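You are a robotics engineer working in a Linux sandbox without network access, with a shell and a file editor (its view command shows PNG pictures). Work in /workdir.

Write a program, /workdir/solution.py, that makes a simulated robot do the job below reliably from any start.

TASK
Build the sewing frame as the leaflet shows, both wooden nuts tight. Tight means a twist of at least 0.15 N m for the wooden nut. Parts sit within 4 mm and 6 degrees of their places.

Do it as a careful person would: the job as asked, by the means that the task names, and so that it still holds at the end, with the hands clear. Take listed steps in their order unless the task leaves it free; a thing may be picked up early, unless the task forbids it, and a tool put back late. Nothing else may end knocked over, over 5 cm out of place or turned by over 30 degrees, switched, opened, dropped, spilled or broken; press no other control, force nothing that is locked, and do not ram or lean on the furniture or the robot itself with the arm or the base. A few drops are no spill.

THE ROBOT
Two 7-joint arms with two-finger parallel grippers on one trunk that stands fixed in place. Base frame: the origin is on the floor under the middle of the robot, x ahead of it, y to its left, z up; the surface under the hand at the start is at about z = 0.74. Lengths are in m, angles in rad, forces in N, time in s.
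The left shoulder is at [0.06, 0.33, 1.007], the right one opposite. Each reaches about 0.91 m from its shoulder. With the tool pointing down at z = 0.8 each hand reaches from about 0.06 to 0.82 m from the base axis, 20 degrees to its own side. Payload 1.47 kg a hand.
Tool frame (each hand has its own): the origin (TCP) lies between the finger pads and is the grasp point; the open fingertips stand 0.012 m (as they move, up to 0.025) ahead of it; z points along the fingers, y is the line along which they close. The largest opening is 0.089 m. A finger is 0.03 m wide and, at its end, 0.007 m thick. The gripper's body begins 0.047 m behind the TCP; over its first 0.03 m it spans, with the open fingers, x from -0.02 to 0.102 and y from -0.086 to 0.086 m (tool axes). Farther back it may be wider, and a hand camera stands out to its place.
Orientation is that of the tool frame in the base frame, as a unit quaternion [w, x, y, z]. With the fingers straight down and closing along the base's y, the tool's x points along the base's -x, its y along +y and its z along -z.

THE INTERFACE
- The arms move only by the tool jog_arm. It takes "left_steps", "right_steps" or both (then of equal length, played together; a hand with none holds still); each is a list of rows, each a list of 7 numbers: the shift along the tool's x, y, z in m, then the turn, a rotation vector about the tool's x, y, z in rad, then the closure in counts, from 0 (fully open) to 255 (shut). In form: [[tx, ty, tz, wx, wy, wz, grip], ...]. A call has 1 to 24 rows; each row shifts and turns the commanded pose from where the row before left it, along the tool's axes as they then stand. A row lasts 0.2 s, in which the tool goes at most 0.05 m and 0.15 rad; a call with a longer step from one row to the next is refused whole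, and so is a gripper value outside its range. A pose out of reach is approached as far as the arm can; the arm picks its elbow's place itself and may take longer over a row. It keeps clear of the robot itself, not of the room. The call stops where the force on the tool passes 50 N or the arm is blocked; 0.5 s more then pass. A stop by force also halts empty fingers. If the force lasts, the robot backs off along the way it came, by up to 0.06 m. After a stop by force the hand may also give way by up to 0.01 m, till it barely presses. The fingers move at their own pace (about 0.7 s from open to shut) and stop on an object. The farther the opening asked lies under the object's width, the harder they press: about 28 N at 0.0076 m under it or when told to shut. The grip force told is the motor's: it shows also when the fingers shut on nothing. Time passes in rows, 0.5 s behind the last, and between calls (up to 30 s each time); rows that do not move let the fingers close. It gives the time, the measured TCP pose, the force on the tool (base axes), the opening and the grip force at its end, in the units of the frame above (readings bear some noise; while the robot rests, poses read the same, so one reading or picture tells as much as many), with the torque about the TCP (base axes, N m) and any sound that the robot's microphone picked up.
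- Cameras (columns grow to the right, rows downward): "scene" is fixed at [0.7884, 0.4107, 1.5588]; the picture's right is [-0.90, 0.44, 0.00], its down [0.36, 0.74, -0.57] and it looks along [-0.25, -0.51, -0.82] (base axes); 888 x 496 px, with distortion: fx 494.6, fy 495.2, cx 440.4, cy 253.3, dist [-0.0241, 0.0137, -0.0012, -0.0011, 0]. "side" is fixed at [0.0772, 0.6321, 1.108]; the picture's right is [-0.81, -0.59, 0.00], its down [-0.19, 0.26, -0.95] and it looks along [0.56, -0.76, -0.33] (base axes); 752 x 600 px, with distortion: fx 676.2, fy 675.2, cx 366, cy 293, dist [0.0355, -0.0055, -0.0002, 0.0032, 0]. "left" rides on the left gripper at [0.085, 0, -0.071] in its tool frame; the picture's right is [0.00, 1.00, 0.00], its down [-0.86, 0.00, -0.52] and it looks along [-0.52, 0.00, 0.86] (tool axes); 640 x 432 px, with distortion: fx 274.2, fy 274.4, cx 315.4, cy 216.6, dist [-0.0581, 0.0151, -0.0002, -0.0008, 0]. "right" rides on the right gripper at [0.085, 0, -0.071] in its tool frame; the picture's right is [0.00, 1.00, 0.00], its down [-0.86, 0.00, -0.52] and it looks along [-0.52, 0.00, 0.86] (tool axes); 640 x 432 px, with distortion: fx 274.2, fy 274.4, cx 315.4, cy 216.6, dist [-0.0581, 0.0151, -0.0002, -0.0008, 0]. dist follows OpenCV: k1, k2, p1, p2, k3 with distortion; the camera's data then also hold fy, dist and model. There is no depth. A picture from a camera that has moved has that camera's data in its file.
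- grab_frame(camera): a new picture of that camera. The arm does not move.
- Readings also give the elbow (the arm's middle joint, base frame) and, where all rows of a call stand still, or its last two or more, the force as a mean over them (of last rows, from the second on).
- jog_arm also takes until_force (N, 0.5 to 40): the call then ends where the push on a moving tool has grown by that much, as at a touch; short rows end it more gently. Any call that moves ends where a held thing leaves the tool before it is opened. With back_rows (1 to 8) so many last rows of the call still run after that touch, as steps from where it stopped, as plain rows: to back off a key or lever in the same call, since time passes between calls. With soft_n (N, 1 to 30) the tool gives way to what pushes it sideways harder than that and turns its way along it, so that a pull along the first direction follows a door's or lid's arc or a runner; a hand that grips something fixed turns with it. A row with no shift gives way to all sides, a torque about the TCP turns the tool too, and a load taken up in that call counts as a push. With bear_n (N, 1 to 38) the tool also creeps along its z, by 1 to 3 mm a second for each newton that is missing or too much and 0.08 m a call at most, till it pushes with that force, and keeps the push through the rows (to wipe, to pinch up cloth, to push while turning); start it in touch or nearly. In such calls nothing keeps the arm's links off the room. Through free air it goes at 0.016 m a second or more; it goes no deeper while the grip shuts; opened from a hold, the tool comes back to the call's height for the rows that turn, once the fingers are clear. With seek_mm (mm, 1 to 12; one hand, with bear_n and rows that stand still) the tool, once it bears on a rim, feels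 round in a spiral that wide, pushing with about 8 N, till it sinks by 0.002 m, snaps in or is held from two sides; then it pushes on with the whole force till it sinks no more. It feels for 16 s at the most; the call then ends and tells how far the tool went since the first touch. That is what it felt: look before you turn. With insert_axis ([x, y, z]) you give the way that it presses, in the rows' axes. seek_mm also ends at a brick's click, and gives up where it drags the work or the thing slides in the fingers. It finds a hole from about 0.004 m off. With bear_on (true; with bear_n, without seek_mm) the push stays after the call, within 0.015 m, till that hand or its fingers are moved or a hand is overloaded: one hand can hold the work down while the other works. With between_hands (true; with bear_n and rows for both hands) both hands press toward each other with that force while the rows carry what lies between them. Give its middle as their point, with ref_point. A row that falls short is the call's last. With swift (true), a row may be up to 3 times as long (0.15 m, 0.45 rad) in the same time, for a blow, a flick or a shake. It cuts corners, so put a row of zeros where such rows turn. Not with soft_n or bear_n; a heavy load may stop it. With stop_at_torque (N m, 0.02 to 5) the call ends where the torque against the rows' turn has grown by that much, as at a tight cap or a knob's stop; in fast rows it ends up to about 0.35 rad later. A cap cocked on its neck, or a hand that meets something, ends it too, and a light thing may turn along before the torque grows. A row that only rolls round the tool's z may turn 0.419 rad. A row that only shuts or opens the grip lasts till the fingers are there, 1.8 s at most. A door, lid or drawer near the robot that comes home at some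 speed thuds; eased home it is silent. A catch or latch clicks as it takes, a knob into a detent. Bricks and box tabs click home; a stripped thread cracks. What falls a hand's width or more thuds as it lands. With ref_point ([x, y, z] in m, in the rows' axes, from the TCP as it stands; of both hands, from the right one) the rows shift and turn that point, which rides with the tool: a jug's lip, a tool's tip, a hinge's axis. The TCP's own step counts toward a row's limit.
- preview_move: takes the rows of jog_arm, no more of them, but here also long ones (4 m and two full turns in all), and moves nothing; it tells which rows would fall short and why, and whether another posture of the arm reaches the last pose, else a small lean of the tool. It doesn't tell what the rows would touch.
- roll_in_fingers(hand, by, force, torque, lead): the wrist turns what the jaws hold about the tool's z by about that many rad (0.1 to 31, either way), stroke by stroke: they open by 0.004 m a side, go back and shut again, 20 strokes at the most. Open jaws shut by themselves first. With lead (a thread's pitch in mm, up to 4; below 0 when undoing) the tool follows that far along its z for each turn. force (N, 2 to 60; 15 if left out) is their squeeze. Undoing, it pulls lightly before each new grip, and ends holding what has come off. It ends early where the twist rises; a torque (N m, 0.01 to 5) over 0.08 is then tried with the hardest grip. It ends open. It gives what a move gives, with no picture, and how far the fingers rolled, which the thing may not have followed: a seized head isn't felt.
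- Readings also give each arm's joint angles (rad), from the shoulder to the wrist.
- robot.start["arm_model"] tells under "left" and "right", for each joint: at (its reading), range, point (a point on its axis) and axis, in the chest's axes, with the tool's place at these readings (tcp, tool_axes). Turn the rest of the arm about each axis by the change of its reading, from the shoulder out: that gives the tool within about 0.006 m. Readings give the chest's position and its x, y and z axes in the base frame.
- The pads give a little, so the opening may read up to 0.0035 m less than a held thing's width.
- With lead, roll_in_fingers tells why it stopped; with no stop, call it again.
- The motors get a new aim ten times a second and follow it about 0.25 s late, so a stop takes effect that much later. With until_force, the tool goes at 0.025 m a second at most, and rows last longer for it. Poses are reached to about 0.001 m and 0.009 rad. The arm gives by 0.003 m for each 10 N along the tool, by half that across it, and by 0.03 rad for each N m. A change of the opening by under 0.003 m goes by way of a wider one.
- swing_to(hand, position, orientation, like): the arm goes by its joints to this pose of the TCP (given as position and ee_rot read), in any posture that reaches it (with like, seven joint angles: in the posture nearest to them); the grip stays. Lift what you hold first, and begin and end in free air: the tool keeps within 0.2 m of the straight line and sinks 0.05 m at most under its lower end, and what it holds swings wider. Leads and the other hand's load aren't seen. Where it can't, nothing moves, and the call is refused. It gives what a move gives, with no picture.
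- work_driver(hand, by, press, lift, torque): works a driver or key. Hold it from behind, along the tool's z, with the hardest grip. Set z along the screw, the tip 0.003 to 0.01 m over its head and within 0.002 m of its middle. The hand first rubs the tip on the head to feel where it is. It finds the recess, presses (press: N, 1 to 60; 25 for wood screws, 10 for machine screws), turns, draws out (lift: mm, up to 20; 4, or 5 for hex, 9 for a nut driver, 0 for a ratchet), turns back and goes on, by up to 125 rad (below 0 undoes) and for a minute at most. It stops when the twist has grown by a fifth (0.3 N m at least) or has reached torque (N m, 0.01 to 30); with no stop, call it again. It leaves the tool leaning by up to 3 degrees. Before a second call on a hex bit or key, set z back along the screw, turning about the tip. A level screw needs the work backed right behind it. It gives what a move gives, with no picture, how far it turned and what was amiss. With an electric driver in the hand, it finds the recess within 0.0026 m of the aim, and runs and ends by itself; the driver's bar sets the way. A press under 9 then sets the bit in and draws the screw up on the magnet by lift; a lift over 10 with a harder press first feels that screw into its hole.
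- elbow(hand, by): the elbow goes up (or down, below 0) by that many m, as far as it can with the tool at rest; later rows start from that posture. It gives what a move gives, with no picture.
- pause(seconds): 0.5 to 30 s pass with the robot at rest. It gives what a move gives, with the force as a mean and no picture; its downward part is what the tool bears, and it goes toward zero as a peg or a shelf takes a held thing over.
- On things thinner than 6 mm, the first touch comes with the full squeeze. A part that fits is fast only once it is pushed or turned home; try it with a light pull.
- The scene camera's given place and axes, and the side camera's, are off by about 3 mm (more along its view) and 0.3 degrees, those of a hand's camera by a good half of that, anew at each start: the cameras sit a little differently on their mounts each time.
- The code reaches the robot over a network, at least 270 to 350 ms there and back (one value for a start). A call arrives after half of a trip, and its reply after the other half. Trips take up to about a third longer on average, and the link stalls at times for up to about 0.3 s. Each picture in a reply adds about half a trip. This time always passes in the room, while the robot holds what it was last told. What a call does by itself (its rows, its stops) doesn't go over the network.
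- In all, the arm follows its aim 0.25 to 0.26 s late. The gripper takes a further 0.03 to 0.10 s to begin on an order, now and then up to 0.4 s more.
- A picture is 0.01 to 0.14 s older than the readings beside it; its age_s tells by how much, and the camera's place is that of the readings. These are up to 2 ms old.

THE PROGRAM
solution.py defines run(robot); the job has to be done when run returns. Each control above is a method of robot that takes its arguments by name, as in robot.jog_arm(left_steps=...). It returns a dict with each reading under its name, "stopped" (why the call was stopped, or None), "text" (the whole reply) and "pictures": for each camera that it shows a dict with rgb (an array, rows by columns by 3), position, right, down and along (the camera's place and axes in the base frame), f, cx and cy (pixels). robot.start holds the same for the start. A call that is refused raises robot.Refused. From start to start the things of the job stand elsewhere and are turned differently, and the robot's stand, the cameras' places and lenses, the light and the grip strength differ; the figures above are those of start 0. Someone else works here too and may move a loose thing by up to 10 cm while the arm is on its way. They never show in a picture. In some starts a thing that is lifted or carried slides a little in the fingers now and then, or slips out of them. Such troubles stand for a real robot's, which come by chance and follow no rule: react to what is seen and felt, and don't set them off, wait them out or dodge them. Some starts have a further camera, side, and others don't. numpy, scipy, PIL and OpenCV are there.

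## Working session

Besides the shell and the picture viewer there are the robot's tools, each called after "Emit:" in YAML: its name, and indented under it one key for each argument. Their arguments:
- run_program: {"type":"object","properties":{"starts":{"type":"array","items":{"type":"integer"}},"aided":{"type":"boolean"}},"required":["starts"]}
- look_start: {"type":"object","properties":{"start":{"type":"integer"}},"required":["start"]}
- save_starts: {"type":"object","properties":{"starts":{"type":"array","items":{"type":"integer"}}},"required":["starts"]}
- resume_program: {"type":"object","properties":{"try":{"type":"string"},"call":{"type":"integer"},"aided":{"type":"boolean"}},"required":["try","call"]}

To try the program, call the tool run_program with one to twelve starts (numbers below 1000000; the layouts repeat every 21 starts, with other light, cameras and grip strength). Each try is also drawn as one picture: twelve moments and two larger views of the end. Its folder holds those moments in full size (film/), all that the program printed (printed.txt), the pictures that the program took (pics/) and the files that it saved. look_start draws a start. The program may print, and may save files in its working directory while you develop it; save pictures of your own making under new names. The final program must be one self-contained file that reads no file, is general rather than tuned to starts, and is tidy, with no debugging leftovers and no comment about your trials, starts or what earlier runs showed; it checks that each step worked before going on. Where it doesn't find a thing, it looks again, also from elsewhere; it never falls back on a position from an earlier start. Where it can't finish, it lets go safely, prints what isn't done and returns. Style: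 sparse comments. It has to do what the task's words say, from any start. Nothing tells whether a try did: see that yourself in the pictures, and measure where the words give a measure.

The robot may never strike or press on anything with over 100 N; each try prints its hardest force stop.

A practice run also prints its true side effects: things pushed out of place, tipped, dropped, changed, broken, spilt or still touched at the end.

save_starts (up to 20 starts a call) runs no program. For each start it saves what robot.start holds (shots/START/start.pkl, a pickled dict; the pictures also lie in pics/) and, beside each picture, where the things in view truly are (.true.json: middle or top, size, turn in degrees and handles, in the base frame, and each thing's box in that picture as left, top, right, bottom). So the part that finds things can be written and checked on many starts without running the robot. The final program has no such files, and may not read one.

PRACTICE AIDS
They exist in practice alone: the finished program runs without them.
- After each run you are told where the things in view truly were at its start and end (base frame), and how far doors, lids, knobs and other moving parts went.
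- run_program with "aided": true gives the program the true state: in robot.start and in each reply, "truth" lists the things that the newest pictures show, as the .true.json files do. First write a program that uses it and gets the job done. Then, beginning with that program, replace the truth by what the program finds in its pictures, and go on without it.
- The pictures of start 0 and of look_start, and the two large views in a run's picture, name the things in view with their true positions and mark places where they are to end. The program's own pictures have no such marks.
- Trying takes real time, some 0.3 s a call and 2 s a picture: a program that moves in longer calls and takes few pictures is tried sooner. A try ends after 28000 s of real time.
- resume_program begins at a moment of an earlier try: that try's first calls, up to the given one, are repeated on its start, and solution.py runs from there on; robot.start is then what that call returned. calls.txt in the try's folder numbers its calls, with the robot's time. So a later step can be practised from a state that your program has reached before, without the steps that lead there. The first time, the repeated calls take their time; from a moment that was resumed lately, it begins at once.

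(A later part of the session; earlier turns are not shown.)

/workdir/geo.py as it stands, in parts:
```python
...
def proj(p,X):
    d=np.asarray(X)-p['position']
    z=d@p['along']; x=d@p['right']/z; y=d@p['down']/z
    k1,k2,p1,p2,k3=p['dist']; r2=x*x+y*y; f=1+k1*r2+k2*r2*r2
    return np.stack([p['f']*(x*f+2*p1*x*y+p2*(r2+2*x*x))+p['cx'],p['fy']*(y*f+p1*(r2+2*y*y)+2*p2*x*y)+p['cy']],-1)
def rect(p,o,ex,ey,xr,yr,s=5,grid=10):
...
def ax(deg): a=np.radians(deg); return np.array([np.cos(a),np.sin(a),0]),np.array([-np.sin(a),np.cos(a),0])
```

Emit:
run_program:
  starts: [53,54,55,56,57,58,59,60,61,62]
  aided: true

```text
start 53: the program ran to its end; ended at 15 s after 8 calls; force stops 0; side effects: none; picture: runs/007_start53/film.png
truly, at the start (base frame, m): frame bed middle [0.42, -0.021, 0.755], turned -84.0 degrees; upright middle [0.55, 0.089, 0.828], turned -154.0 degrees; upright middle [0.607, 0.244, 0.828], turned 27.0 degrees; crossbar middle [0.293, -0.009, 0.748], turned -95.0 degrees; gate strip middle [0.226, -0.02, 0.751], turned -78.0 degrees; sewing key middle [0.329, -0.222, 0.777], turned -88.0 degrees; cord peg middle [0.607, -0.281, 0.763], turned -50.0 degrees; sewing key middle [0.373, -0.22, 0.777], turned -88.0 degrees; cord peg middle [0.495, -0.293, 0.763], turned -49.0 degrees; sewing key middle [0.417, -0.218, 0.777], turned -88.0 degrees; cord peg middle [0.253, -0.29, 0.763], turned 176.0 degrees; wooden nut middle [0.321, 0.205, 0.747], turned -42.0 degrees; wooden nut middle [0.238, 0.273, 0.747], turned -129.0 degrees; upright block middle [0.445, 0.185, 0.755], turned -90.0 degrees; peg block middle [0.439, -0.217, 0.757], turned -88.0 degrees; miniature book middle [0.385, 0.315, 0.749], turned -87.0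 degrees
truly, at the end (base frame, m): frame bed middle [0.42, -0.021, 0.755], turned -84.0 degrees; upright middle [0.55, 0.089, 0.828], turned -154.0 degrees; upright middle [0.607, 0.244, 0.828], turned 27.0 degrees; crossbar middle [0.293, -0.009, 0.748], turned -95.0 degrees; gate strip middle [0.226, -0.02, 0.751], turned -78.0 degrees; sewing key middle [0.329, -0.222, 0.777], turned -88.0 degrees; cord peg middle [0.607, -0.281, 0.763], turned -50.0 degrees; sewing key middle [0.373, -0.22, 0.777], turned -88.0 degrees; cord peg middle [0.495, -0.293, 0.763], turned -49.0 degrees; sewing key middle [0.417, -0.218, 0.777], turned -88.0 degrees; cord peg middle [0.253, -0.29, 0.763], turned 176.0 degrees; wooden nut middle [0.321, 0.205, 0.747], turned -42.0 degrees; wooden nut middle [0.238, 0.273, 0.747], turned -129.0 degrees; peg block middle [0.439, -0.217, 0.757], turned -88.0 degrees; upright block middle [0.445, 0.185, 0.755], turned -90.0 degrees; miniature book middle [0.385, 0.315, 0.749], turned -87.0 degrees
swing left [ 0.87 -1.06  0.    2.73 -0.28  1.25  0.92] [0.876, -1.063, -0.009, 2.728, -0.284, 1.255, 0.93] None
swing right [ 0.71 -1.2   0.    2.78 -0.23  1.3   0.74] [0.991, -0.948, -0.351, 2.443, -0.309, 1.403, -0.721] stopped (right hand): the arm was blocked (upper arm on something outside); the commanded pose is now the measured one

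start 54: the program ran to its end; ended at 15 s after 8 calls; force stops 0; side effects: none; picture: runs/007_start54/film.png
truly, at the start (base frame, m): frame bed middle [0.711, -0.095, 0.755], turned -89.0 degrees; upright middle [0.574, 0.231, 0.828], turned 9.0 degrees; upright middle [0.613, 0.177, 0.828], turned 44.0 degrees; crossbar middle [0.606, -0.035, 0.748], turned -93.0 degrees; gate strip middle [0.544, -0.15, 0.751], turned -97.0 degrees; sewing key middle [0.534, -0.304, 0.777], turned -96.0 degrees; cord peg middle [0.606, -0.244, 0.763], turned 44.0 degrees; sewing key middle [0.577, -0.309, 0.777], turned -96.0 degrees; cord peg middle [0.82, -0.11, 0.763], turned -91.0 degrees; sewing key middle [0.621, -0.313, 0.777], turned -96.0 degrees; cord peg middle [0.503, -0.131, 0.763], turned 20.0 degrees; wooden nut middle [0.835, -0.045, 0.747], turned 86.0 degrees; wooden nut middle [0.532, -0.005, 0.747], turned 143.0 degrees; peg block middle [0.643, -0.316, 0.757], turned -96.0 degrees; cover of the sketches book middle [0.408, -0.665, 0.771], turned to -0.0 degrees (shut 0.0, open 178.0); notebook middle [0.406, -0.665, 0.764], turned 0.0 degrees
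truly, at the end (base frame, m): frame bed middle [0.711, -0.095, 0.755], turned -89.0 degrees; upright middle [0.574, 0.231, 0.828], turned 9.0 degrees; upright middle [0.613, 0.177, 0.828], turned 44.0 degrees; crossbar middle [0.606, -0.035, 0.748], turned -93.0 degrees; gate strip middle [0.544, -0.15, 0.751], turned -97.0 degrees; sewing key middle [0.534, -0.304, 0.777], turned -96.0 degrees; cord peg middle [0.606, -0.244, 0.763], turned 44.0 degrees; sewing key middle [0.577, -0.309, 0.777], turned -96.0 degrees; cord peg middle [0.82, -0.11, 0.763], turned -91.0 degrees; sewing key middle [0.621, -0.313, 0.777], turned -96.0 degrees; cord peg middle [0.503, -0.131, 0.763], turned 20.0 degrees; wooden nut middle [0.835, -0.045, 0.747], turned 86.0 degrees; wooden nut middle [0.532, -0.005, 0.747], turned 143.0 degrees; upright block middle [0.745, 0.135, 0.755], turned -90.0 degrees; peg block middle [0.643, -0.316, 0.757], turned -96.0 degrees; miniature book middle [0.685, 0.265, 0.749], turned -87.0 degrees
truly, parts that move: cover of the sketches book turns from 0 (shut) to 178 (open) degrees: -0 at the start, -0 to -0 on the way, -0 at the end
swing left [ 0.48 -0.    0.    1.99 -0.21  0.86  0.59] [0.415, -0.002, 0.063, 1.981, -0.211, 0.864, 0.588] None
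swing right [ 0.08 -0.19  0.    2.19 -0.04  0.79  0.1 ] [0.065, -0.183, 0.016, 2.189, -0.04, 0.787, 0.106] None

start 55: the program ran to its end; ended at 14 s after 8 calls; force stops 0; side effects: none; picture: runs/007_start55/film.png
truly, at the start (base frame, m): frame bed middle [0.605, -0.04, 0.755], turned -91.0 degrees; upright middle [0.438, 0.035, 0.828], turned 85.0 degrees; upright middle [0.726, 0.102, 0.828], turned 53.0 degrees; crossbar middle [0.496, -0.055, 0.748], turned -87.0 degrees; gate strip middle [0.43, -0.085, 0.751], turned -104.0 degrees; sewing key middle [0.492, -0.275, 0.777], turned -89.0 degrees; cord peg middle [0.796, -0.31, 0.763], turned -154.0 degrees; sewing key middle [0.536, -0.274, 0.777], turned -89.0 degrees; cord peg middle [0.719, -0.039, 0.763], turned 158.0 degrees; sewing key middle [0.58, -0.273, 0.777], turned -89.0 degrees; cord peg middle [0.718, -0.127, 0.763], turned 42.0 degrees; wooden nut middle [0.445, 0.309, 0.747], turned 97.0 degrees; wooden nut middle [0.485, 0.163, 0.747], turned -105.0 degrees; peg block middle [0.602, -0.272, 0.757], turned -89.0 degrees; upright block middle [0.645, 0.185, 0.755], turned -90.0 degrees; miniature book middle [0.585, 0.315, 0.749], turned -87.0 degrees
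truly, at the end (base frame, m): frame bed middle [0.605, -0.04, 0.755], turned -91.0 degrees; upright middle [0.438, 0.035, 0.828], turned 85.0 degrees; upright middle [0.726, 0.102, 0.828], turned 53.0 degrees; crossbar middle [0.496, -0.055, 0.748], turned -87.0 degrees; gate strip middle [0.43, -0.085, 0.751], turned -104.0 degrees; sewing key middle [0.492, -0.275, 0.777], turned -89.0 degrees; cord peg middle [0.796, -0.31, 0.763], turned -154.0 degrees; sewing key middle [0.536, -0.274, 0.777], turned -89.0 degrees; cord peg middle [0.719, -0.039, 0.763], turned 158.0 degrees; sewing key middle [0.58, -0.273, 0.777], turned -89.0 degrees; cord peg middle [0.718, -0.127, 0.763], turned 42.0 degrees; wooden nut middle [0.445, 0.309, 0.747], turned 97.0 degrees; wooden nut middle [0.485, 0.163, 0.747], turned -105.0 degrees; peg block middle [0.602, -0.272, 0.757], turned -89.0 degrees; upright block middle [0.645, 0.185, 0.755], turned -90.0 degrees; miniature book middle [0.585, 0.315, 0.749], turned -87.0 degrees
swing left [ 0.48 -0.41  0.    2.38 -0.21  0.87  0.59] [0.456, -0.41, 0.019, 2.382, -0.19, 0.866, 0.576] None
swing right [ 0.27 -0.52  0.    2.47 -0.12  0.85  0.33] [0.264, -0.52, 0.003, 2.477, -0.117, 0.852, 0.33] None

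start 56: the program ran to its end; ended at 15 s after 8 calls; force stops 0; side effects: none; picture: runs/007_start56/film.png
truly, at the start (base frame, m): frame bed middle [0.655, -0.011, 0.755], turned -90.0 degrees; upright middle [0.784, 0.049, 0.828], turned -159.0 degrees; upright middle [0.796, 0.12, 0.828], turned 28.0 degrees; crossbar middle [0.532, 0.031, 0.748], turned 89.0 degrees; gate strip middle [0.476, -0.043, 0.751], turned -85.0 degrees; sewing key middle [0.525, -0.24, 0.777], turned -90.0 degrees; cord peg middle [0.495, -0.161, 0.763], turned 37.0 degrees; sewing key middle [0.569, -0.24, 0.777], turned -90.0 degrees; cord peg middle [0.666, -0.302, 0.763], turned 94.0 degrees; sewing key middle [0.613, -0.24, 0.777], turned -90.0 degrees; cord peg middle [0.596, -0.307, 0.763], turned -111.0 degrees; wooden nut middle [0.512, 0.272, 0.747], turned -115.0 degrees; wooden nut middle [0.476, 0.087, 0.747], turned 0.0 degrees; peg block middle [0.635, -0.24, 0.757], turned -90.0 degrees; upright block middle [0.695, 0.185, 0.755], turned -90.0 degrees; miniature book middle [0.635, 0.315, 0.749], turned -87.0 degrees
truly, at the end (base frame, m): frame bed middle [0.655, -0.011, 0.755], turned -90.0 degrees; upright middle [0.784, 0.049, 0.828], turned -159.0 degrees; upright middle [0.796, 0.12, 0.828], turned 28.0 degrees; crossbar middle [0.532, 0.031, 0.748], turned 89.0 degrees; gate strip middle [0.476, -0.043, 0.751], turned -85.0 degrees; sewing key middle [0.525, -0.24, 0.777], turned -90.0 degrees; cord peg middle [0.495, -0.161, 0.763], turned 37.0 degrees; sewing key middle [0.569, -0.24, 0.777], turned -90.0 degrees; cord peg middle [0.666, -0.302, 0.763], turned 94.0 degrees; sewing key middle [0.613, -0.24, 0.777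], turned -90.0 degrees; cord peg middle [0.596, -0.307, 0.763], turned -111.0 degrees; wooden nut middle [0.512, 0.272, 0.747], turned -115.0 degrees; wooden nut middle [0.476, 0.087, 0.747], turned 0.0 degrees; upright block middle [0.695, 0.185, 0.755], turned -90.0 degrees; peg block middle [0.635, -0.24, 0.757], turned -90.0 degrees; miniature book middle [0.635, 0.315, 0.749], turned -87.0 degrees
swing left [ 0.36 -0.29  0.    2.29 -0.16  0.82  0.45] [0.335, -0.29, 0.017, 2.285, -0.15, 0.824, 0.436] None
swing right [ 0.3  -0.32  0.    2.31 -0.14  0.82  0.38] [0.323, -0.318, -0.017, 2.311, -0.152, 0.817, 0.393] None

start 57: the program ran to its end; ended at 15 s after 8 calls; force stops 0; side effects: none; picture: runs/007_start57/film.png
truly, at the start (base frame, m): frame bed middle [0.411, -0.048, 0.755], turned -91.0 degrees; upright middle [0.534, 0.101, 0.828], turned 12.0 degrees; upright middle [0.247, 0.187, 0.828], turned 32.0 degrees; crossbar middle [0.284, -0.032, 0.748], turned -90.0 degrees; gate strip middle [0.235, -0.106, 0.751], turned 90.0 degrees; sewing key middle [0.286, -0.259, 0.777], turned -83.0 degrees; cord peg middle [0.324, -0.314, 0.763], turned -110.0 degrees; sewing key middle [0.33, -0.254, 0.777], turned -83.0 degrees; cord peg middle [0.214, -0.286, 0.763], turned -142.0 degrees; sewing key middle [0.374, -0.249, 0.777], turned -83.0 degrees; cord peg middle [0.507, -0.101, 0.763], turned 112.0 degrees; wooden nut middle [0.293, 0.288, 0.747], turned -165.0 degrees; wooden nut middle [0.331, 0.197, 0.747], turned 9.0 degrees; peg block middle [0.395, -0.246, 0.757], turned -83.0 degrees; upright block middle [0.445, 0.185, 0.755], turned -90.0 degrees; miniature book middle [0.385, 0.315, 0.749], turned -87.0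 degrees
truly, at the end (base frame, m): frame bed middle [0.411, -0.048, 0.755], turned -91.0 degrees; upright middle [0.534, 0.101, 0.828], turned 12.0 degrees; upright middle [0.247, 0.187, 0.828], turned 32.0 degrees; crossbar middle [0.284, -0.032, 0.748], turned -90.0 degrees; gate strip middle [0.235, -0.106, 0.751], turned 90.0 degrees; sewing key middle [0.286, -0.259, 0.777], turned -83.0 degrees; cord peg middle [0.324, -0.314, 0.763], turned -110.0 degrees; sewing key middle [0.33, -0.254, 0.777], turned -83.0 degrees; cord peg middle [0.214, -0.286, 0.763], turned -142.0 degrees; sewing key middle [0.374, -0.249, 0.777], turned -83.0 degrees; cord peg middle [0.507, -0.101, 0.763], turned 112.0 degrees; wooden nut middle [0.293, 0.288, 0.747], turned -165.0 degrees; wooden nut middle [0.331, 0.197, 0.747], turned 9.0 degrees; peg block middle [0.395, -0.246, 0.757], turned -83.0 degrees; upright block middle [0.445, 0.185, 0.755], turned -90.0 degrees; miniature book middle [0.385, 0.315, 0.749], turned -87.0 degrees
swing left [ 0.98 -0.98  0.    2.69 -0.3   1.25  1.05] [0.935, -0.984, 0.026, 2.693, -0.272, 1.237, 1.014] None
swing right [ 0.61 -1.32  0.    2.81 -0.2   1.36  0.63] [0.916, -1.047, -0.307, 2.499, -0.304, 1.466, -0.679] stopped (right hand): the arm was blocked; the commanded pose is now the measured one

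start 58: the program ran to its end; ended at 16 s after 8 calls; force stops 0; side effects: none; picture: runs/007_start58/film.png
truly, at the start (base frame, m): frame bed middle [0.603, -0.005, 0.755], turned -89.0 degrees; upright middle [0.707, 0.266, 0.828], turned -140.0 degrees; upright middle [0.63, 0.249, 0.828], turned 94.0 degrees; crossbar middle [0.485, -0.04, 0.748], turned -93.0 degrees; gate strip middle [0.417, -0.073, 0.751], turned -88.0 degrees; sewing key middle [0.435, -0.236, 0.777], turned -91.0 degrees; cord peg middle [0.732, -0.061, 0.763], turned 21.0 degrees; sewing key middle [0.479, -0.236, 0.777], turned -91.0 degrees; cord peg middle [0.73, -0.157, 0.763], turned -128.0 degrees; sewing key middle [0.523, -0.237, 0.777], turned -91.0 degrees; cord peg middle [0.725, 0.046, 0.763], turned -175.0 degrees; wooden nut middle [0.433, 0.154, 0.747], turned -9.0 degrees; wooden nut middle [0.501, 0.184, 0.747], turned -137.0 degrees; peg block middle [0.545, -0.237, 0.757], turned -91.0 degrees; miniature book middle [0.585, 0.315, 0.749], turned -87.0 degrees; upright block middle [0.645, 0.185, 0.755], turned -90.0 degrees
truly, at the end (base frame, m): frame bed middle [0.603, -0.005, 0.755], turned -89.0 degrees; upright middle [0.707, 0.266, 0.828], turned -140.0 degrees; upright middle [0.63, 0.249, 0.828], turned 94.0 degrees; crossbar middle [0.485, -0.04, 0.748], turned -93.0 degrees; gate strip middle [0.417, -0.073, 0.751], turned -88.0 degrees; sewing key middle [0.435, -0.236, 0.777], turned -91.0 degrees; cord peg middle [0.732, -0.061, 0.763], turned 21.0 degrees; sewing key middle [0.479, -0.236, 0.777], turned -91.0 degrees; cord peg middle [0.73, -0.157, 0.763], turned -128.0 degrees; sewing key middle [0.523, -0.237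, 0.777], turned -91.0 degrees; cord peg middle [0.725, 0.046, 0.763], turned -175.0 degrees; wooden nut middle [0.433, 0.154, 0.747], turned -9.0 degrees; wooden nut middle [0.501, 0.184, 0.747], turned -137.0 degrees; upright block middle [0.645, 0.185, 0.755], turned -90.0 degrees; peg block middle [0.545, -0.237, 0.757], turned -91.0 degrees; miniature book middle [0.585, 0.315, 0.749], turned -87.0 degrees
swing left [ 0.39 -0.47  0.    2.43 -0.17  0.86  0.49] [0.375, -0.469, 0.017, 2.431, -0.162, 0.864, 0.476] None
swing right [ 0.37 -0.49  0.    2.45 -0.16  0.86  0.45] [0.374, -0.485, -0.007, 2.443, -0.164, 0.866, 0.454] None

start 59: the program ran to its end; ended at 16 s after 8 calls; force stops 0; side effects: none; picture: runs/007_start59/film.png
truly, at the start (base frame, m): frame bed middle [0.511, -0.012, 0.755], turned -92.0 degrees; upright middle [0.643, 0.282, 0.828], turned 34.0 degrees; upright middle [0.643, 0.089, 0.828], turned -16.0 degrees; crossbar middle [0.395, 0.055, 0.748], turned -92.0 degrees; gate strip middle [0.33, -0.009, 0.751], turned 104.0 degrees; sewing key middle [0.401, -0.254, 0.777], turned -82.0 degrees; cord peg middle [0.693, -0.291, 0.763], turned 8.0 degrees; sewing key middle [0.445, -0.248, 0.777], turned -82.0 degrees; cord peg middle [0.612, -0.128, 0.763], turned 61.0 degrees; sewing key middle [0.488, -0.242, 0.777], turned -82.0 degrees; cord peg middle [0.322, -0.149, 0.763], turned -163.0 degrees; wooden nut middle [0.331, 0.156, 0.747], turned 121.0 degrees; wooden nut middle [0.322, 0.288, 0.747], turned 148.0 degrees; upright block middle [0.545, 0.185, 0.755], turned -90.0 degrees; peg block middle [0.51, -0.239, 0.757], turned -82.0 degrees; miniature book middle [0.485, 0.315, 0.749], turned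 -87.0 degrees
truly, at the end (base frame, m): frame bed middle [0.511, -0.012, 0.755], turned -92.0 degrees; upright middle [0.643, 0.282, 0.828], turned 34.0 degrees; upright middle [0.643, 0.089, 0.828], turned -16.0 degrees; crossbar middle [0.395, 0.055, 0.748], turned -92.0 degrees; gate strip middle [0.33, -0.009, 0.751], turned 104.0 degrees; sewing key middle [0.401, -0.254, 0.777], turned -82.0 degrees; cord peg middle [0.693, -0.291, 0.763], turned 8.0 degrees; sewing key middle [0.445, -0.248, 0.777], turned -82.0 degrees; cord peg middle [0.612, -0.128, 0.763], turned 61.0 degrees; sewing key middle [0.488, -0.242, 0.777], turned -82.0 degrees; cord peg middle [0.322, -0.149, 0.763], turned -163.0 degrees; wooden nut middle [0.331, 0.156, 0.747], turned 121.0 degrees; wooden nut middle [0.322, 0.288, 0.747], turned 148.0 degrees; upright block middle [0.545, 0.185, 0.755], turned -90.0 degrees; peg block middle [0.51, -0.239, 0.757], turned -82.0 degrees; miniature book middle [0.485, 0.315, 0.749], turned -87.0 degrees
swing left [ 0.56 -0.78  0.    2.62 -0.22  1.01  0.65] [0.548, -0.785, 0.009, 2.627, -0.211, 1.005, 0.644] None
swing right [ 0.48 -0.83  0.    2.65 -0.19  1.02  0.55] [0.443, -0.834, 0.03, 2.651, -0.159, 1.018, 0.531] None

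start 60: the program ran to its end; ended at 16 s after 8 calls; force stops 0; side effects: none; picture: runs/007_start60/film.png
truly, at the start (base frame, m): frame bed middle [0.643, -0.088, 0.755], turned -102.0 degrees; upright middle [0.453, 0.214, 0.828], turned 11.0 degrees; upright middle [0.471, 0.111, 0.828], turned -165.0 degrees; crossbar middle [0.484, -0.073, 0.748], turned -92.0 degrees; gate strip middle [0.421, -0.061, 0.751], turned -97.0 degrees; sewing key middle [0.498, -0.303, 0.777], turned -89.0 degrees; cord peg middle [0.8, -0.363, 0.763], turned -41.0 degrees; sewing key middle [0.542, -0.302, 0.777], turned -89.0 degrees; cord peg middle [0.515, -0.363, 0.763], turned 49.0 degrees; sewing key middle [0.586, -0.301, 0.777], turned -89.0 degrees; cord peg middle [0.495, -0.238, 0.763], turned -125.0 degrees; wooden nut middle [0.691, 0.253, 0.747], turned 12.0 degrees; wooden nut middle [0.519, 0.172, 0.747], turned -137.0 degrees; peg block middle [0.608, -0.301, 0.757], turned -89.0 degrees; cover of the sketches book middle [0.308, -0.665, 0.771], turned to -0.0 degrees (shut 0.0, open 178.0); upright block middle [0.645, 0.135, 0.755], turned -90.0 degrees
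truly, at the end (base frame, m): frame bed middle [0.643, -0.088, 0.755], turned -102.0 degrees; upright middle [0.453, 0.214, 0.828], turned 11.0 degrees; upright middle [0.471, 0.111, 0.828], turned -165.0 degrees; crossbar middle [0.484, -0.073, 0.748], turned -92.0 degrees; gate strip middle [0.421, -0.061, 0.751], turned -97.0 degrees; sewing key middle [0.498, -0.303, 0.777], turned -89.0 degrees; cord peg middle [0.8, -0.363, 0.763], turned -41.0 degrees; sewing key middle [0.542, -0.302, 0.777], turned -89.0 degrees; cord peg middle [0.515, -0.363, 0.763], turned 49.0 degrees; sewing key middle [0.586, -0.301, 0.777], turned -89.0 degrees; cord peg middle [0.495, -0.238, 0.763], turned -125.0 degrees; wooden nut middle [0.691, 0.253, 0.747], turned 12.0 degrees; wooden nut middle [0.519, 0.172, 0.747], turned -137.0 degrees; upright block middle [0.645, 0.135, 0.755], turned -90.0 degrees; peg block middle [0.608, -0.301, 0.757], turned -89.0 degrees; frame leaflet middle [0.875, -0.043, 0.873], turned -88.0 degrees
truly, parts that move: cover of the sketches book turns from 0 (shut) to 178 (open) degrees: -0 at the start, -0 to -0 on the way, -0 at the end
swing left [ 0.54 -0.21  0.    2.2  -0.23  0.86  0.66] [0.454, -0.215, 0.077, 2.206, -0.204, 0.853, 0.646] None
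swing right [ 0.11 -0.42  0.    2.4  -0.05  0.81  0.14] [0.119, -0.417, -0.003, 2.398, -0.058, 0.815, 0.148] None

start 61: the program ran to its end; ended at 15 s after 8 calls; force stops 0; side effects: none; picture: runs/007_start61/film.png
truly, at the start (base frame, m): frame bed middle [0.692, -0.061, 0.755], turned -90.0 degrees; upright middle [0.797, -0.065, 0.828], turned -72.0 degrees; upright middle [0.584, 0.104, 0.828], turned -110.0 degrees; crossbar middle [0.583, -0.097, 0.748], turned -87.0 degrees; gate strip middle [0.469, -0.163, 0.751], turned -92.0 degrees; sewing key middle [0.532, -0.348, 0.777], turned -82.0 degrees; cord peg middle [0.695, -0.239, 0.763], turned -171.0 degrees; sewing key middle [0.576, -0.342, 0.777], turned -82.0 degrees; cord peg middle [0.792, -0.131, 0.763], turned 22.0 degrees; sewing key middle [0.619, -0.336, 0.777], turned -82.0 degrees; cord peg middle [0.63, -0.247, 0.763], turned 85.0 degrees; wooden nut middle [0.525, 0.132, 0.747], turned 166.0 degrees; wooden nut middle [0.541, 0.293, 0.747], turned 162.0 degrees; upright block middle [0.695, 0.135, 0.755], turned -90.0 degrees; miniature book middle [0.635, 0.265, 0.749], turned -87.0 degrees; peg block middle [0.641, -0.333, 0.757], turned -82.0 degrees
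truly, at the end (base frame, m): frame bed middle [0.692, -0.061, 0.755], turned -90.0 degrees; upright middle [0.797, -0.065, 0.828], turned -72.0 degrees; upright middle [0.584, 0.104, 0.828], turned -110.0 degrees; crossbar middle [0.583, -0.097, 0.748], turned -87.0 degrees; gate strip middle [0.469, -0.163, 0.751], turned -92.0 degrees; sewing key middle [0.532, -0.348, 0.777], turned -82.0 degrees; cord peg middle [0.695, -0.239, 0.763], turned -171.0 degrees; sewing key middle [0.576, -0.342, 0.777], turned -82.0 degrees; cord peg middle [0.792, -0.131, 0.763], turned 22.0 degrees; sewing key middle [0.619, -0.336, 0.777], turned -82.0 degrees; cord peg middle [0.63, -0.247, 0.763], turned 85.0 degrees; wooden nut middle [0.525, 0.132, 0.747], turned 166.0 degrees; wooden nut middle [0.541, 0.293, 0.747], turned 162.0 degrees; upright block middle [0.695, 0.135, 0.755], turned -90.0 degrees; peg block middle [0.641, -0.333, 0.757], turned -82.0 degrees; miniature book middle [0.635, 0.265, 0.749], turned -87.0 degrees
truly, parts that move: brown mailer right inner wall turns from 90 (shut) to 0 (open) degrees: -0 at the start, -0 to -0 on the way, -0 at the end
swing left [ 0.43 -0.11  0.    2.11 -0.19  0.84  0.54] [0.295, -0.112, 0.131, 2.108, -0.171, 0.833, 0.522] None
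swing right [ 0.16 -0.23  0.    2.24 -0.08  0.79  0.21] [0.182, -0.234, -0.019, 2.239, -0.077, 0.789, 0.206] None

start 62: the program ran to its end; ended at 16 s after 8 calls; force stops 0; side effects: none; picture: runs/007_start62/film.png
truly, at the start (base frame, m): frame bed middle [0.522, -0.059, 0.755], turned -90.0 degrees; upright middle [0.581, 0.105, 0.768], turned -124.0 degrees; upright middle [0.423, 0.199, 0.828], turned -86.0 degrees; crossbar middle [0.394, -0.015, 0.748], turned -92.0 degrees; gate strip middle [0.32, -0.035, 0.751], turned -92.0 degrees; sewing key middle [0.332, -0.246, 0.777], turned -90.0 degrees; cord peg middle [0.635, -0.117, 0.763], turned -46.0 degrees; sewing key middle [0.376, -0.245, 0.777], turned -90.0 degrees; cord peg middle [0.316, -0.169, 0.763], turned -100.0 degrees; sewing key middle [0.42, -0.245, 0.777], turned -90.0 degrees; cord peg middle [0.38, -0.323, 0.763], turned -81.0 degrees; wooden nut middle [0.375, 0.269, 0.747], turned 67.0 degrees; wooden nut middle [0.653, 0.146, 0.747], turned -10.0 degrees; peg block middle [0.442, -0.245, 0.757], turned -90.0 degrees; upright block middle [0.543, 0.172, 0.755], turned -89.0 degrees; miniature book middle [0.485, 0.315, 0.749], turned -87.0 degrees
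truly, at the end (base frame, m): frame bed middle [0.522, -0.059, 0.755], turned -90.0 degrees; upright middle [0.581, 0.105, 0.768], turned -124.0 degrees; upright middle [0.423, 0.199, 0.828], turned -86.0 degrees; crossbar middle [0.394, -0.015, 0.748], turned -92.0 degrees; gate strip middle [0.32, -0.035, 0.751], turned -92.0 degrees; sewing key middle [0.332, -0.246, 0.777], turned -90.0 degrees; cord peg middle [0.635, -0.117, 0.763], turned -46.0 degrees; sewing key middle [0.376, -0.245, 0.777], turned -90.0 degrees; cord peg middle [0.316, -0.169, 0.763], turned -100.0 degrees; sewing key middle [0.42, -0.245, 0.777], turned -90.0 degrees; cord peg middle [0.38, -0.323, 0.763], turned -81.0 degrees; wooden nut middle [0.375, 0.269, 0.747], turned 67.0 degrees; wooden nut middle [0.653, 0.146, 0.747], turned -10.0 degrees; upright block middle [0.543, 0.172, 0.755], turned -89.0 degrees; peg block middle [0.442, -0.245, 0.757], turned -90.0 degrees; frame leaflet middle [0.794, -0.03, 0.873], turned -90.0 degrees
swing left [ 0.67 -0.63  0.    2.53 -0.26  0.98  0.78] [0.635, -0.632, 0.028, 2.529, -0.234, 0.979, 0.763] None
swing right [ 0.29 -0.87  0.    2.68 -0.12  1.    0.33] [0.276, -0.873, 0.007, 2.679, -0.105, 0.998, 0.326] None
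```

```bash
cd /workdir
python3 -c "
import cv2,numpy as np,pickle,glob
L=[]
for f in sorted(glob.glob('runs/00[67]_*/log.pkl')):
    log=pickle.load(open(f,'rb'))
    s=int(f.split('start')[1][:2])
    if s in (42,44,46,49,52,55,60,62):
        L.append(np.hstack([cv2.resize(e['pic']['rgb'][:,:,::-1],None,fx=0.75,fy=0.75,interpolation=cv2.INTER_AREA)[:250] for e in log[4:]]))
cv2.imwrite('v/a.png',np.vstack(L))
"
```

```text
(no output)
```

View /workdir/v/a.png

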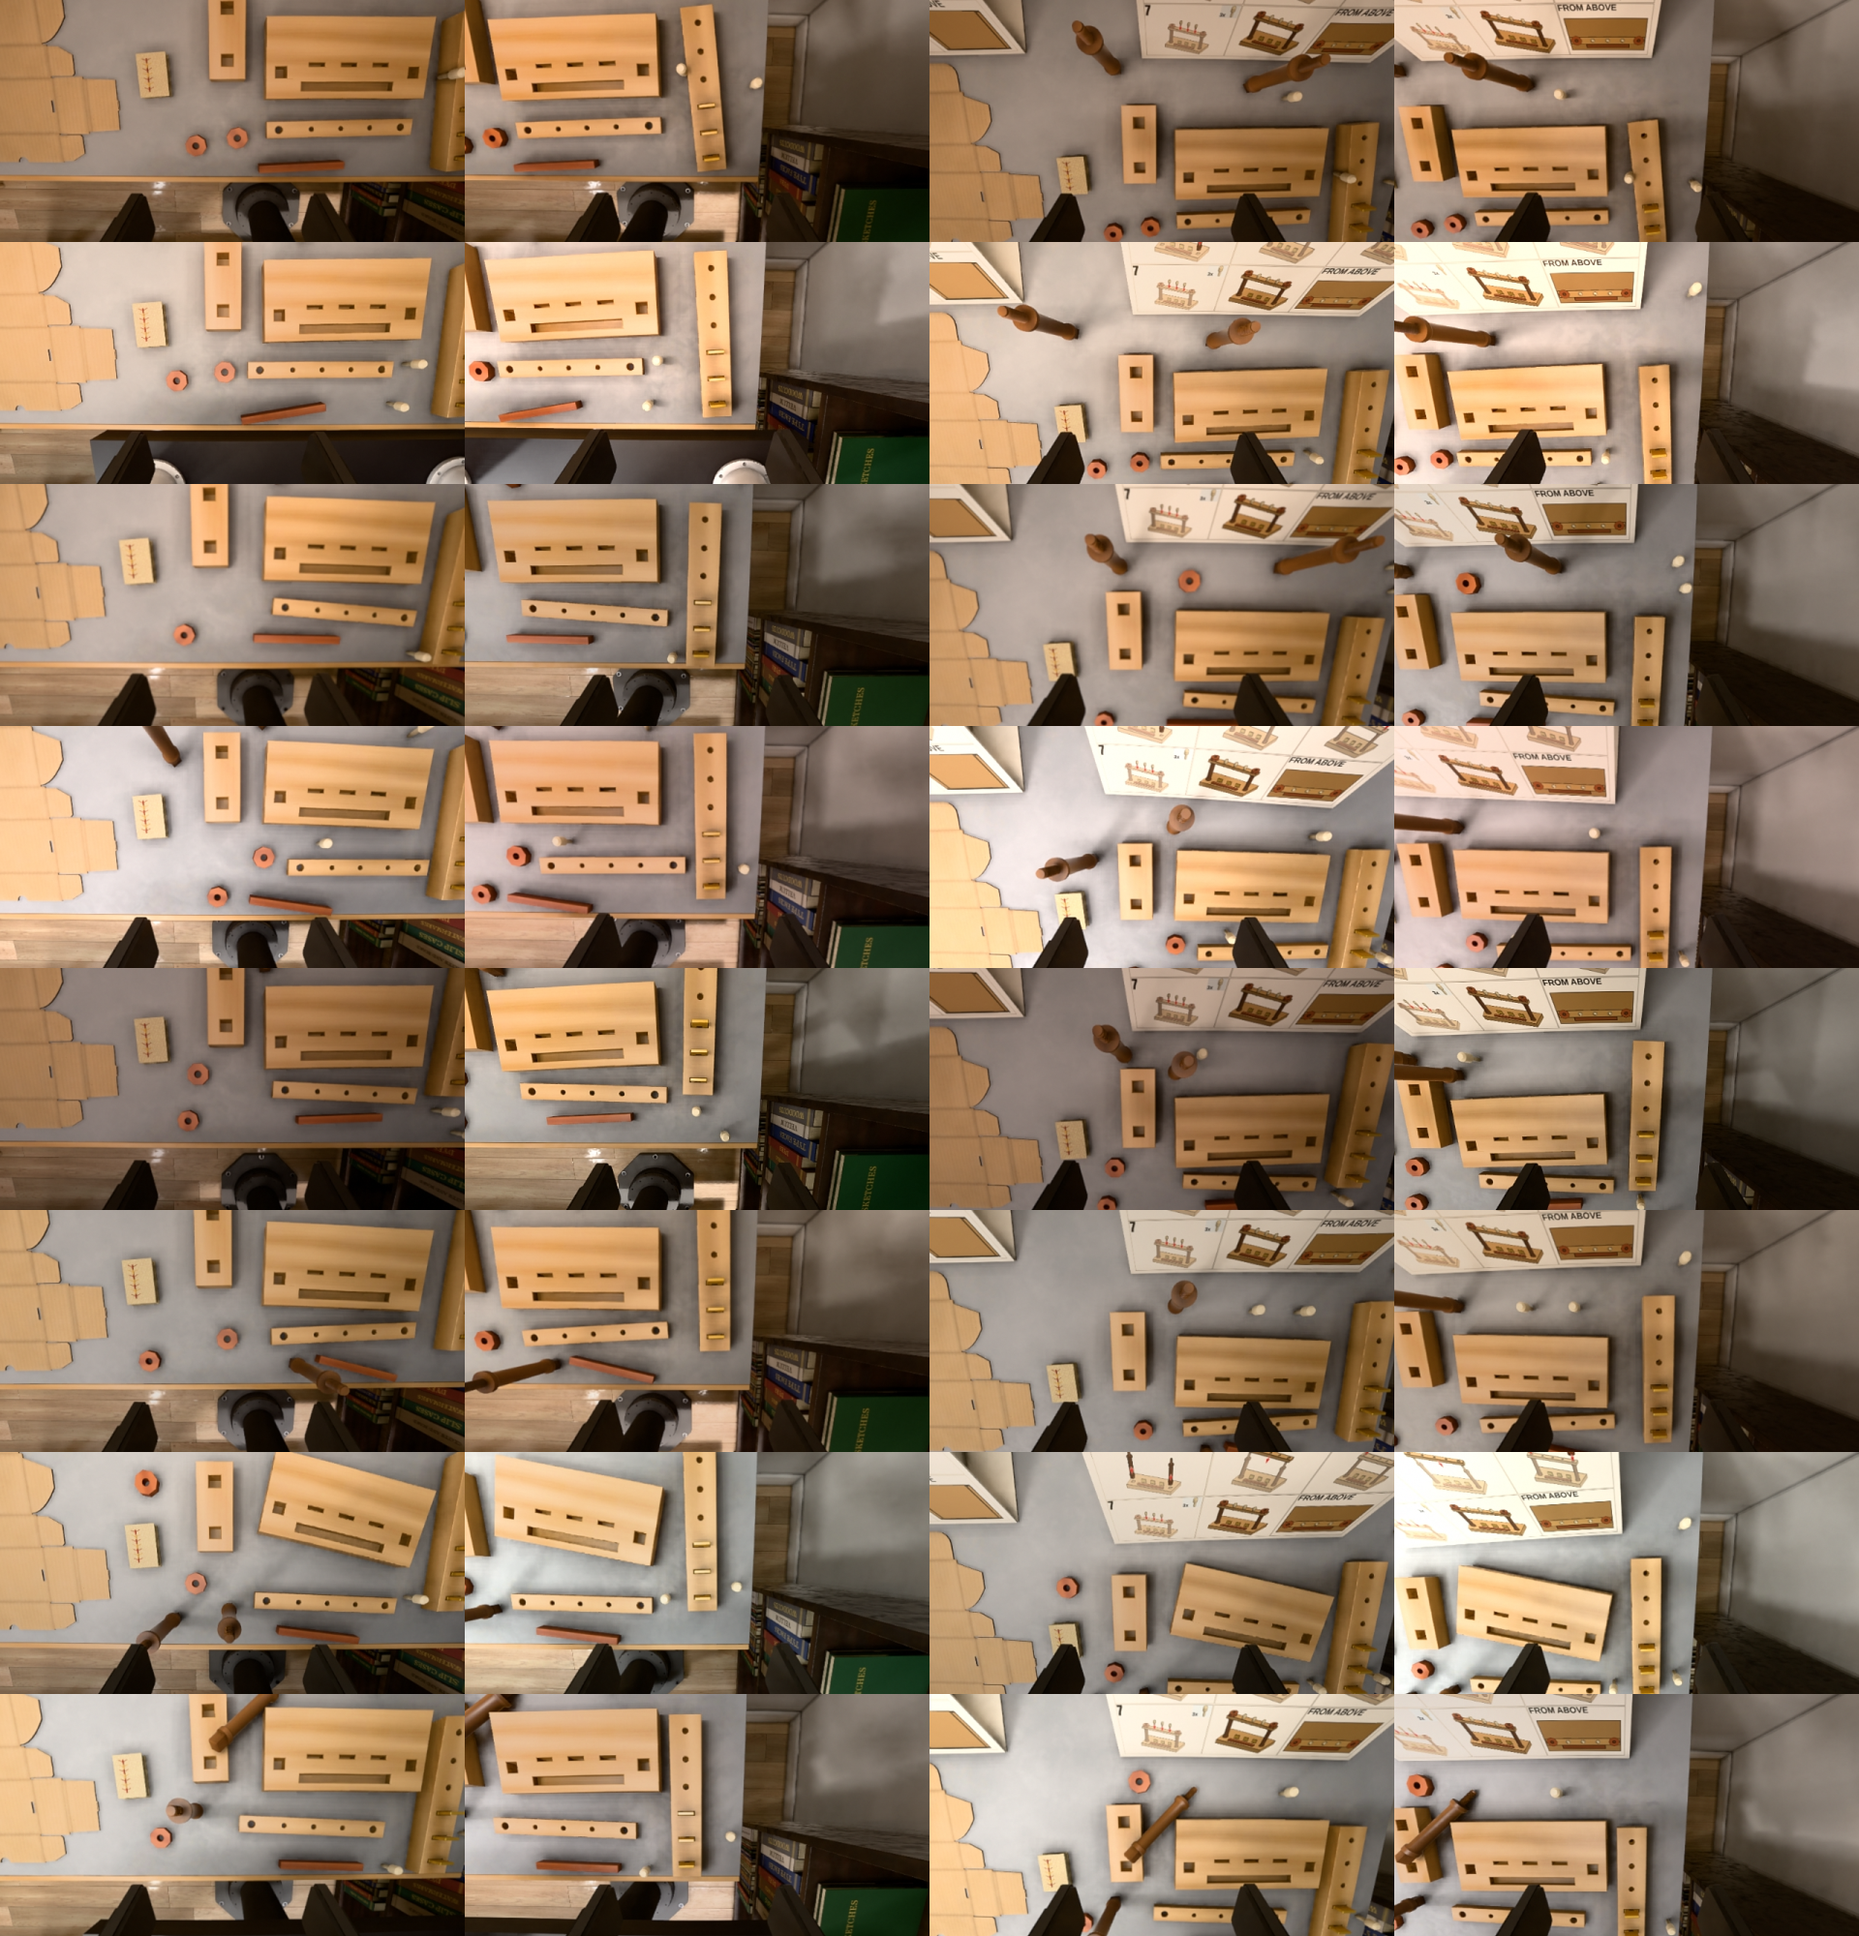

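```bash
cd /workdir
python3 -c "
from geo import *
log=pickle.load(open('runs/006_start42/log.pkl','rb'))
a=rect(log[5]['pic'],[0,0,.74],[0,-1,0],[-1,0,0],(150,550),(-700,-300),2,20)
b=rect(log[7]['pic'],[0,0,.74],[0,-1,0],[-1,0,0],(150,550),(-1050,-650),2,20)
p=pickle.load(open('shots/10/start.pkl','rb'))
from lib0 import quat2R
T=np.array(p['left_position'])
c=rect(p['pictures']['side'],T,[-1,0,0],[0,0,-1],(-100,140),(-200,40),800/240,10)
p=pickle.load(open('shots/3/start.pkl','rb'))
d=rect(p['pictures']['side'],[0,-.575,0],[-1,0,0],[0,0,-1],(-700,-300),(-1120,-720),2,20)
cv2.imwrite('v/a.png',np.vstack([np.hstack([a,b]),np.hstack([c[:800,:800],d])]))
for s in range(40):
    p=pickle.load(open(f'shots/{s}/start.pkl','rb'));q=p['pictures']['side']
    print(s,q['position'].round(2),proj(q,np.array(p['left_position'])).round(),end=' | ')
"
```

```text
0 [0.08 0.63 1.11] [355. 118.] | 1 [-0.02  1.39  1.25] [406. 213.] | 2 [-0.02  1.11  1.36] [333. 201.] | 3 [0.31 0.66 1.17] [518. 114.] | 4 [0.09 0.74 1.05] [277. 183.] | 5 [-0.06  0.82  1.28] [363. 239.] | 6 [-0.05  1.38  1.54] [418. 227.] | 7 [0.21 0.62 1.24] [469. 178.] | 8 [0.18 0.09 2.1 ] [309. 348.] | 9 [-0.09  1.51  1.26] [392. 220.] | 10 [0.3  0.76 1.09] [490. 208.] | 11 [0.2  0.79 1.28] [264. 162.] | 12 [-0.1   0.83  1.25] [433. 220.] | 13 [-0.05  1.06  1.27] [366. 224.] | 14 [0.01 0.58 1.11] [326. 197.] | 15 [ 0.14 -0.18  1.73] [345. 123.] | 16 [-0.11  1.46  1.17] [420. 203.] | 17 [0.09 1.11 1.39] [344. 199.] | 18 [-0.07  1.39  1.48] [417. 215.] | 19 [-0.3   1.18  1.47] [372. 252.] | 20 [-0.08  1.33  1.55] [360. 225.] | 21 [0.18 0.69 1.1 ] [489. 110.] | 22 [0.33 0.67 1.26] [389. 195.] | 23 [0.09 0.85 1.08] [325. 157.] | 24 [-0.03  0.81  1.39] [371. 252.] | 25 [0.72 0.77 1.19] [487. 178.] | 26 [-0.08  0.8   1.28]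 [418. 212.] | 27 [0.07 1.09 1.22] [386. 210.] | 28 [-0.1   1.32  1.32] [361. 216.] | 29 [0.18 0.66 1.24] [371. 233.] | 30 [-0.02  1.47  1.47] [381. 219.] | 31 [-0.16  1.34  1.23] [401. 218.] | 32 [0.36 0.86 1.1 ] [357.  90.] | 33 [0.12 0.55 1.2 ] [386. 233.] | 34 [-0.01  1.45  1.52] [422. 216.] | 35 [0.19 1.48 1.26] [457. 192.] | 36 [0.1  0.79 1.11] [304.  55.] | 37 [0.09 1.09 1.24] [389. 249.] | 38 [0.21 0.85 1.12] [340. 148.] | 39 [0.28 0.78 1.2 ] [398. 214.] | 
```

View /workdir/v/a.png

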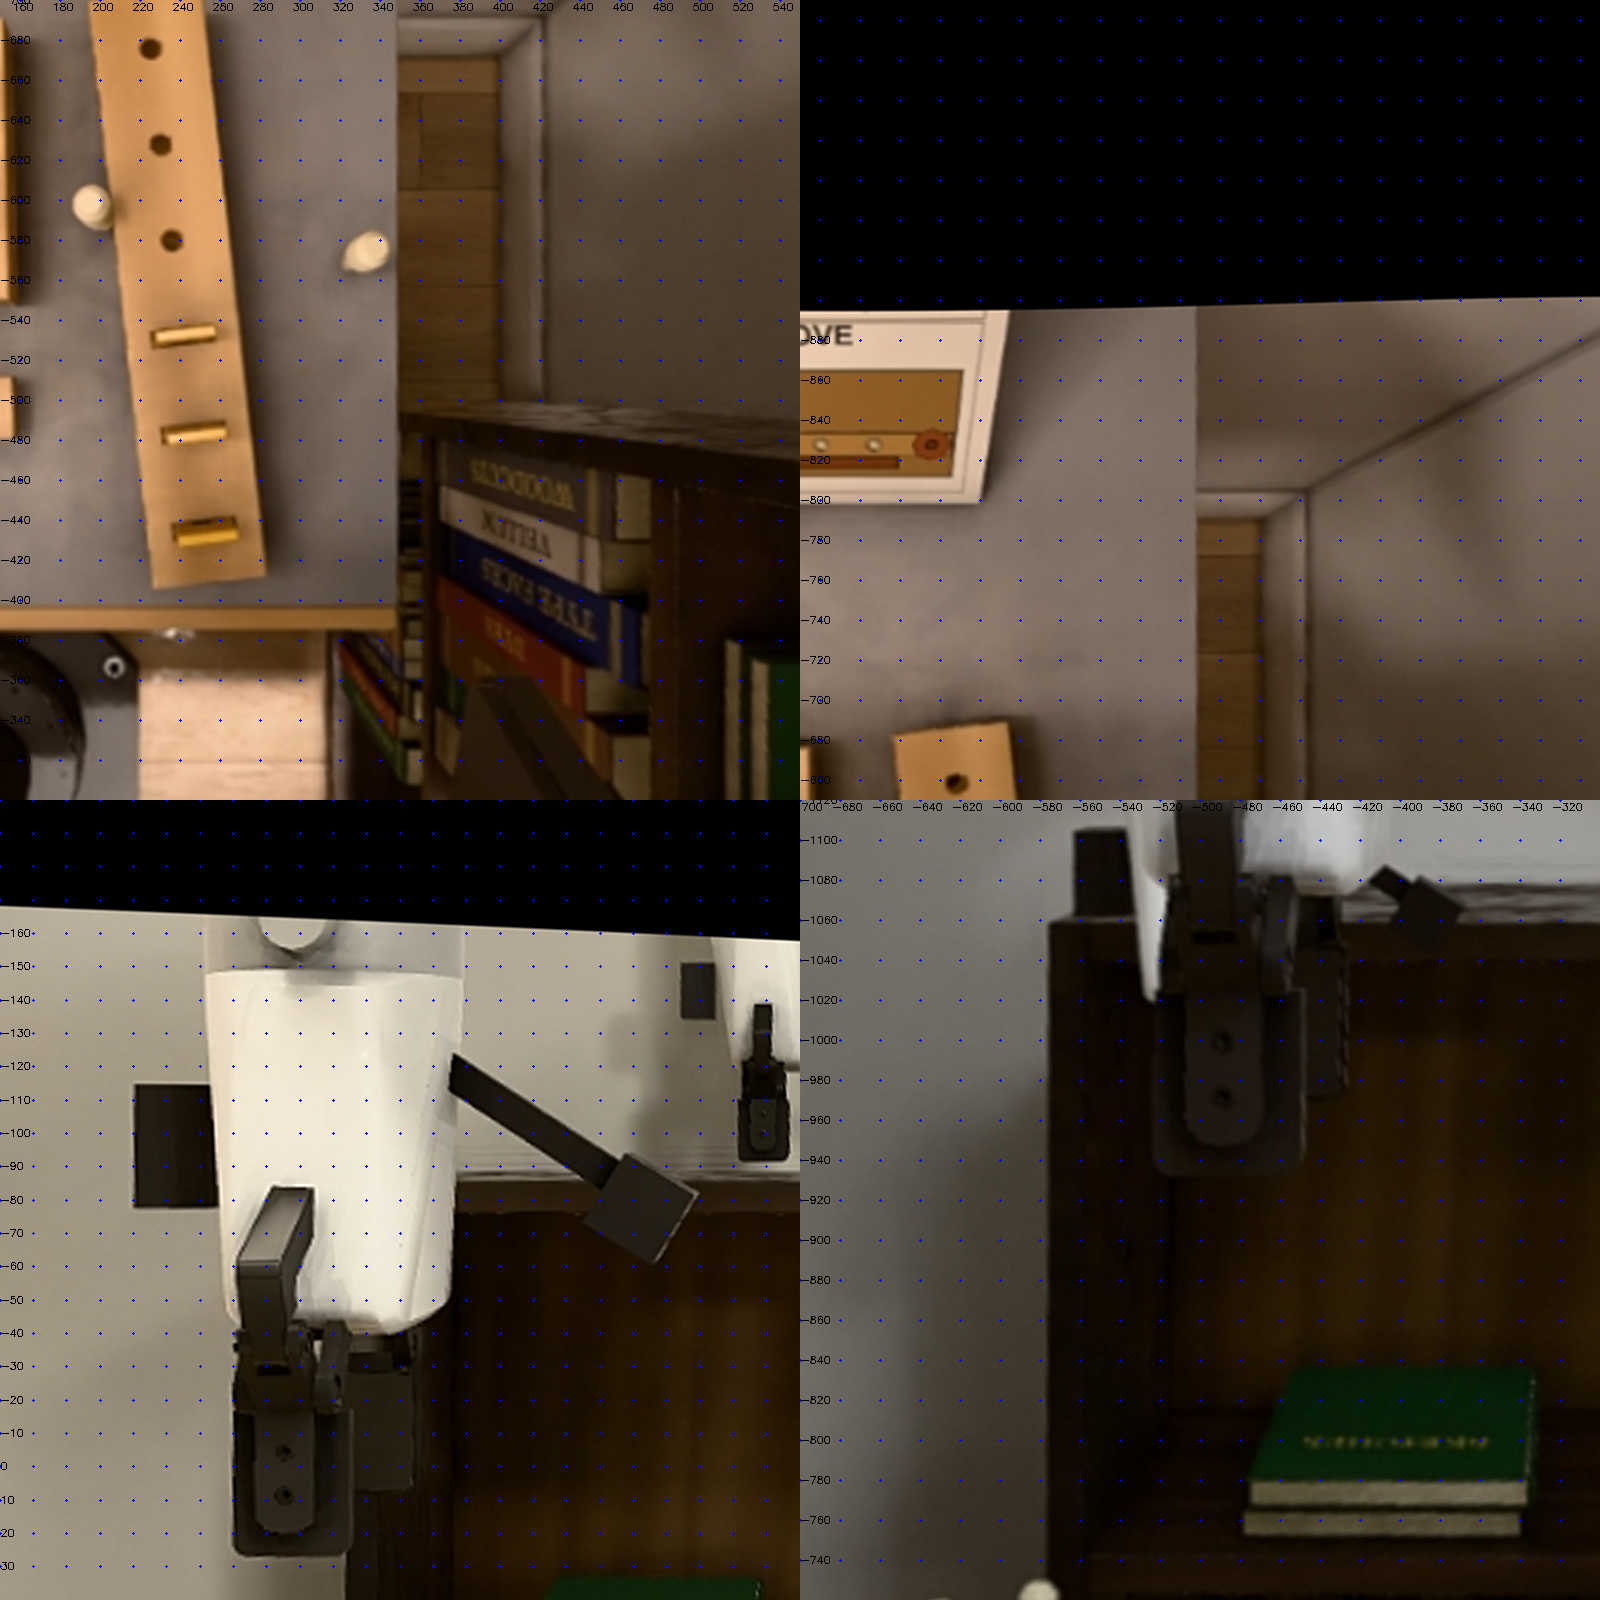

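```bash
cd /workdir
python3 -c "
from geo import *
l4=pickle.load(open('runs/004_start0/log.pkl','rb'));l5=pickle.load(open('runs/005_start0/log.pkl','rb'))
p=pickle.load(open('shots/0/start.pkl','rb'))['pictures']['side']
def up(p,c,xr,yr,s):
    d=np.array(c)-p['position']; ex=np.array([d[1],-d[0],0]);ex/=np.linalg.norm(ex)
    return rect(p,c,ex,[0,0,-1],xr,yr,s,5 if s>8 else 10)
a=up(p,[.731,-.083,.74],(-20,20),(-55,5),12)
b=up(l5[6]['pic'],[.731,-.083,.74],(-20,20),(-55,5),12)
c=up(l5[9]['pic'],[.569,-.325,.74],(-20,20),(-55,5),12)
ex,ey=ax(-84)
d=rect(l5[7]['pic'],[.487,-.245,.758],ex,[0,0,-1],(-20,20),(-50,10),12,5)
ex,ey=ax(-144)
e=rect(l4[6]['pic'],[.474,.167,.754],ex,ey,(-30,30),(-30,30),12,5)
ex,ey=ax(35)
f=rect(l4[6]['pic'],[.46,.244,.754],ex,ey,(-30,30),(-30,30),12,5)
g=up(p,[.779,.228,.74],(-20,20),(-65,5),720/70)[:720]
h=up(p,[.779,.228,.74],(-20,20),(-185,-115),720/70)[:720]
r1=np.hstack([a,b,c,d]);r2=np.hstack([e,g,h]); r2=np.hstack([r2,np.zeros((720,r1.shape[1]-r2.shape[1],3),np.uint8)])
cv2.imwrite('v/a.png',np.vstack([r1,r2]))
"
```

```text
(no output)
```

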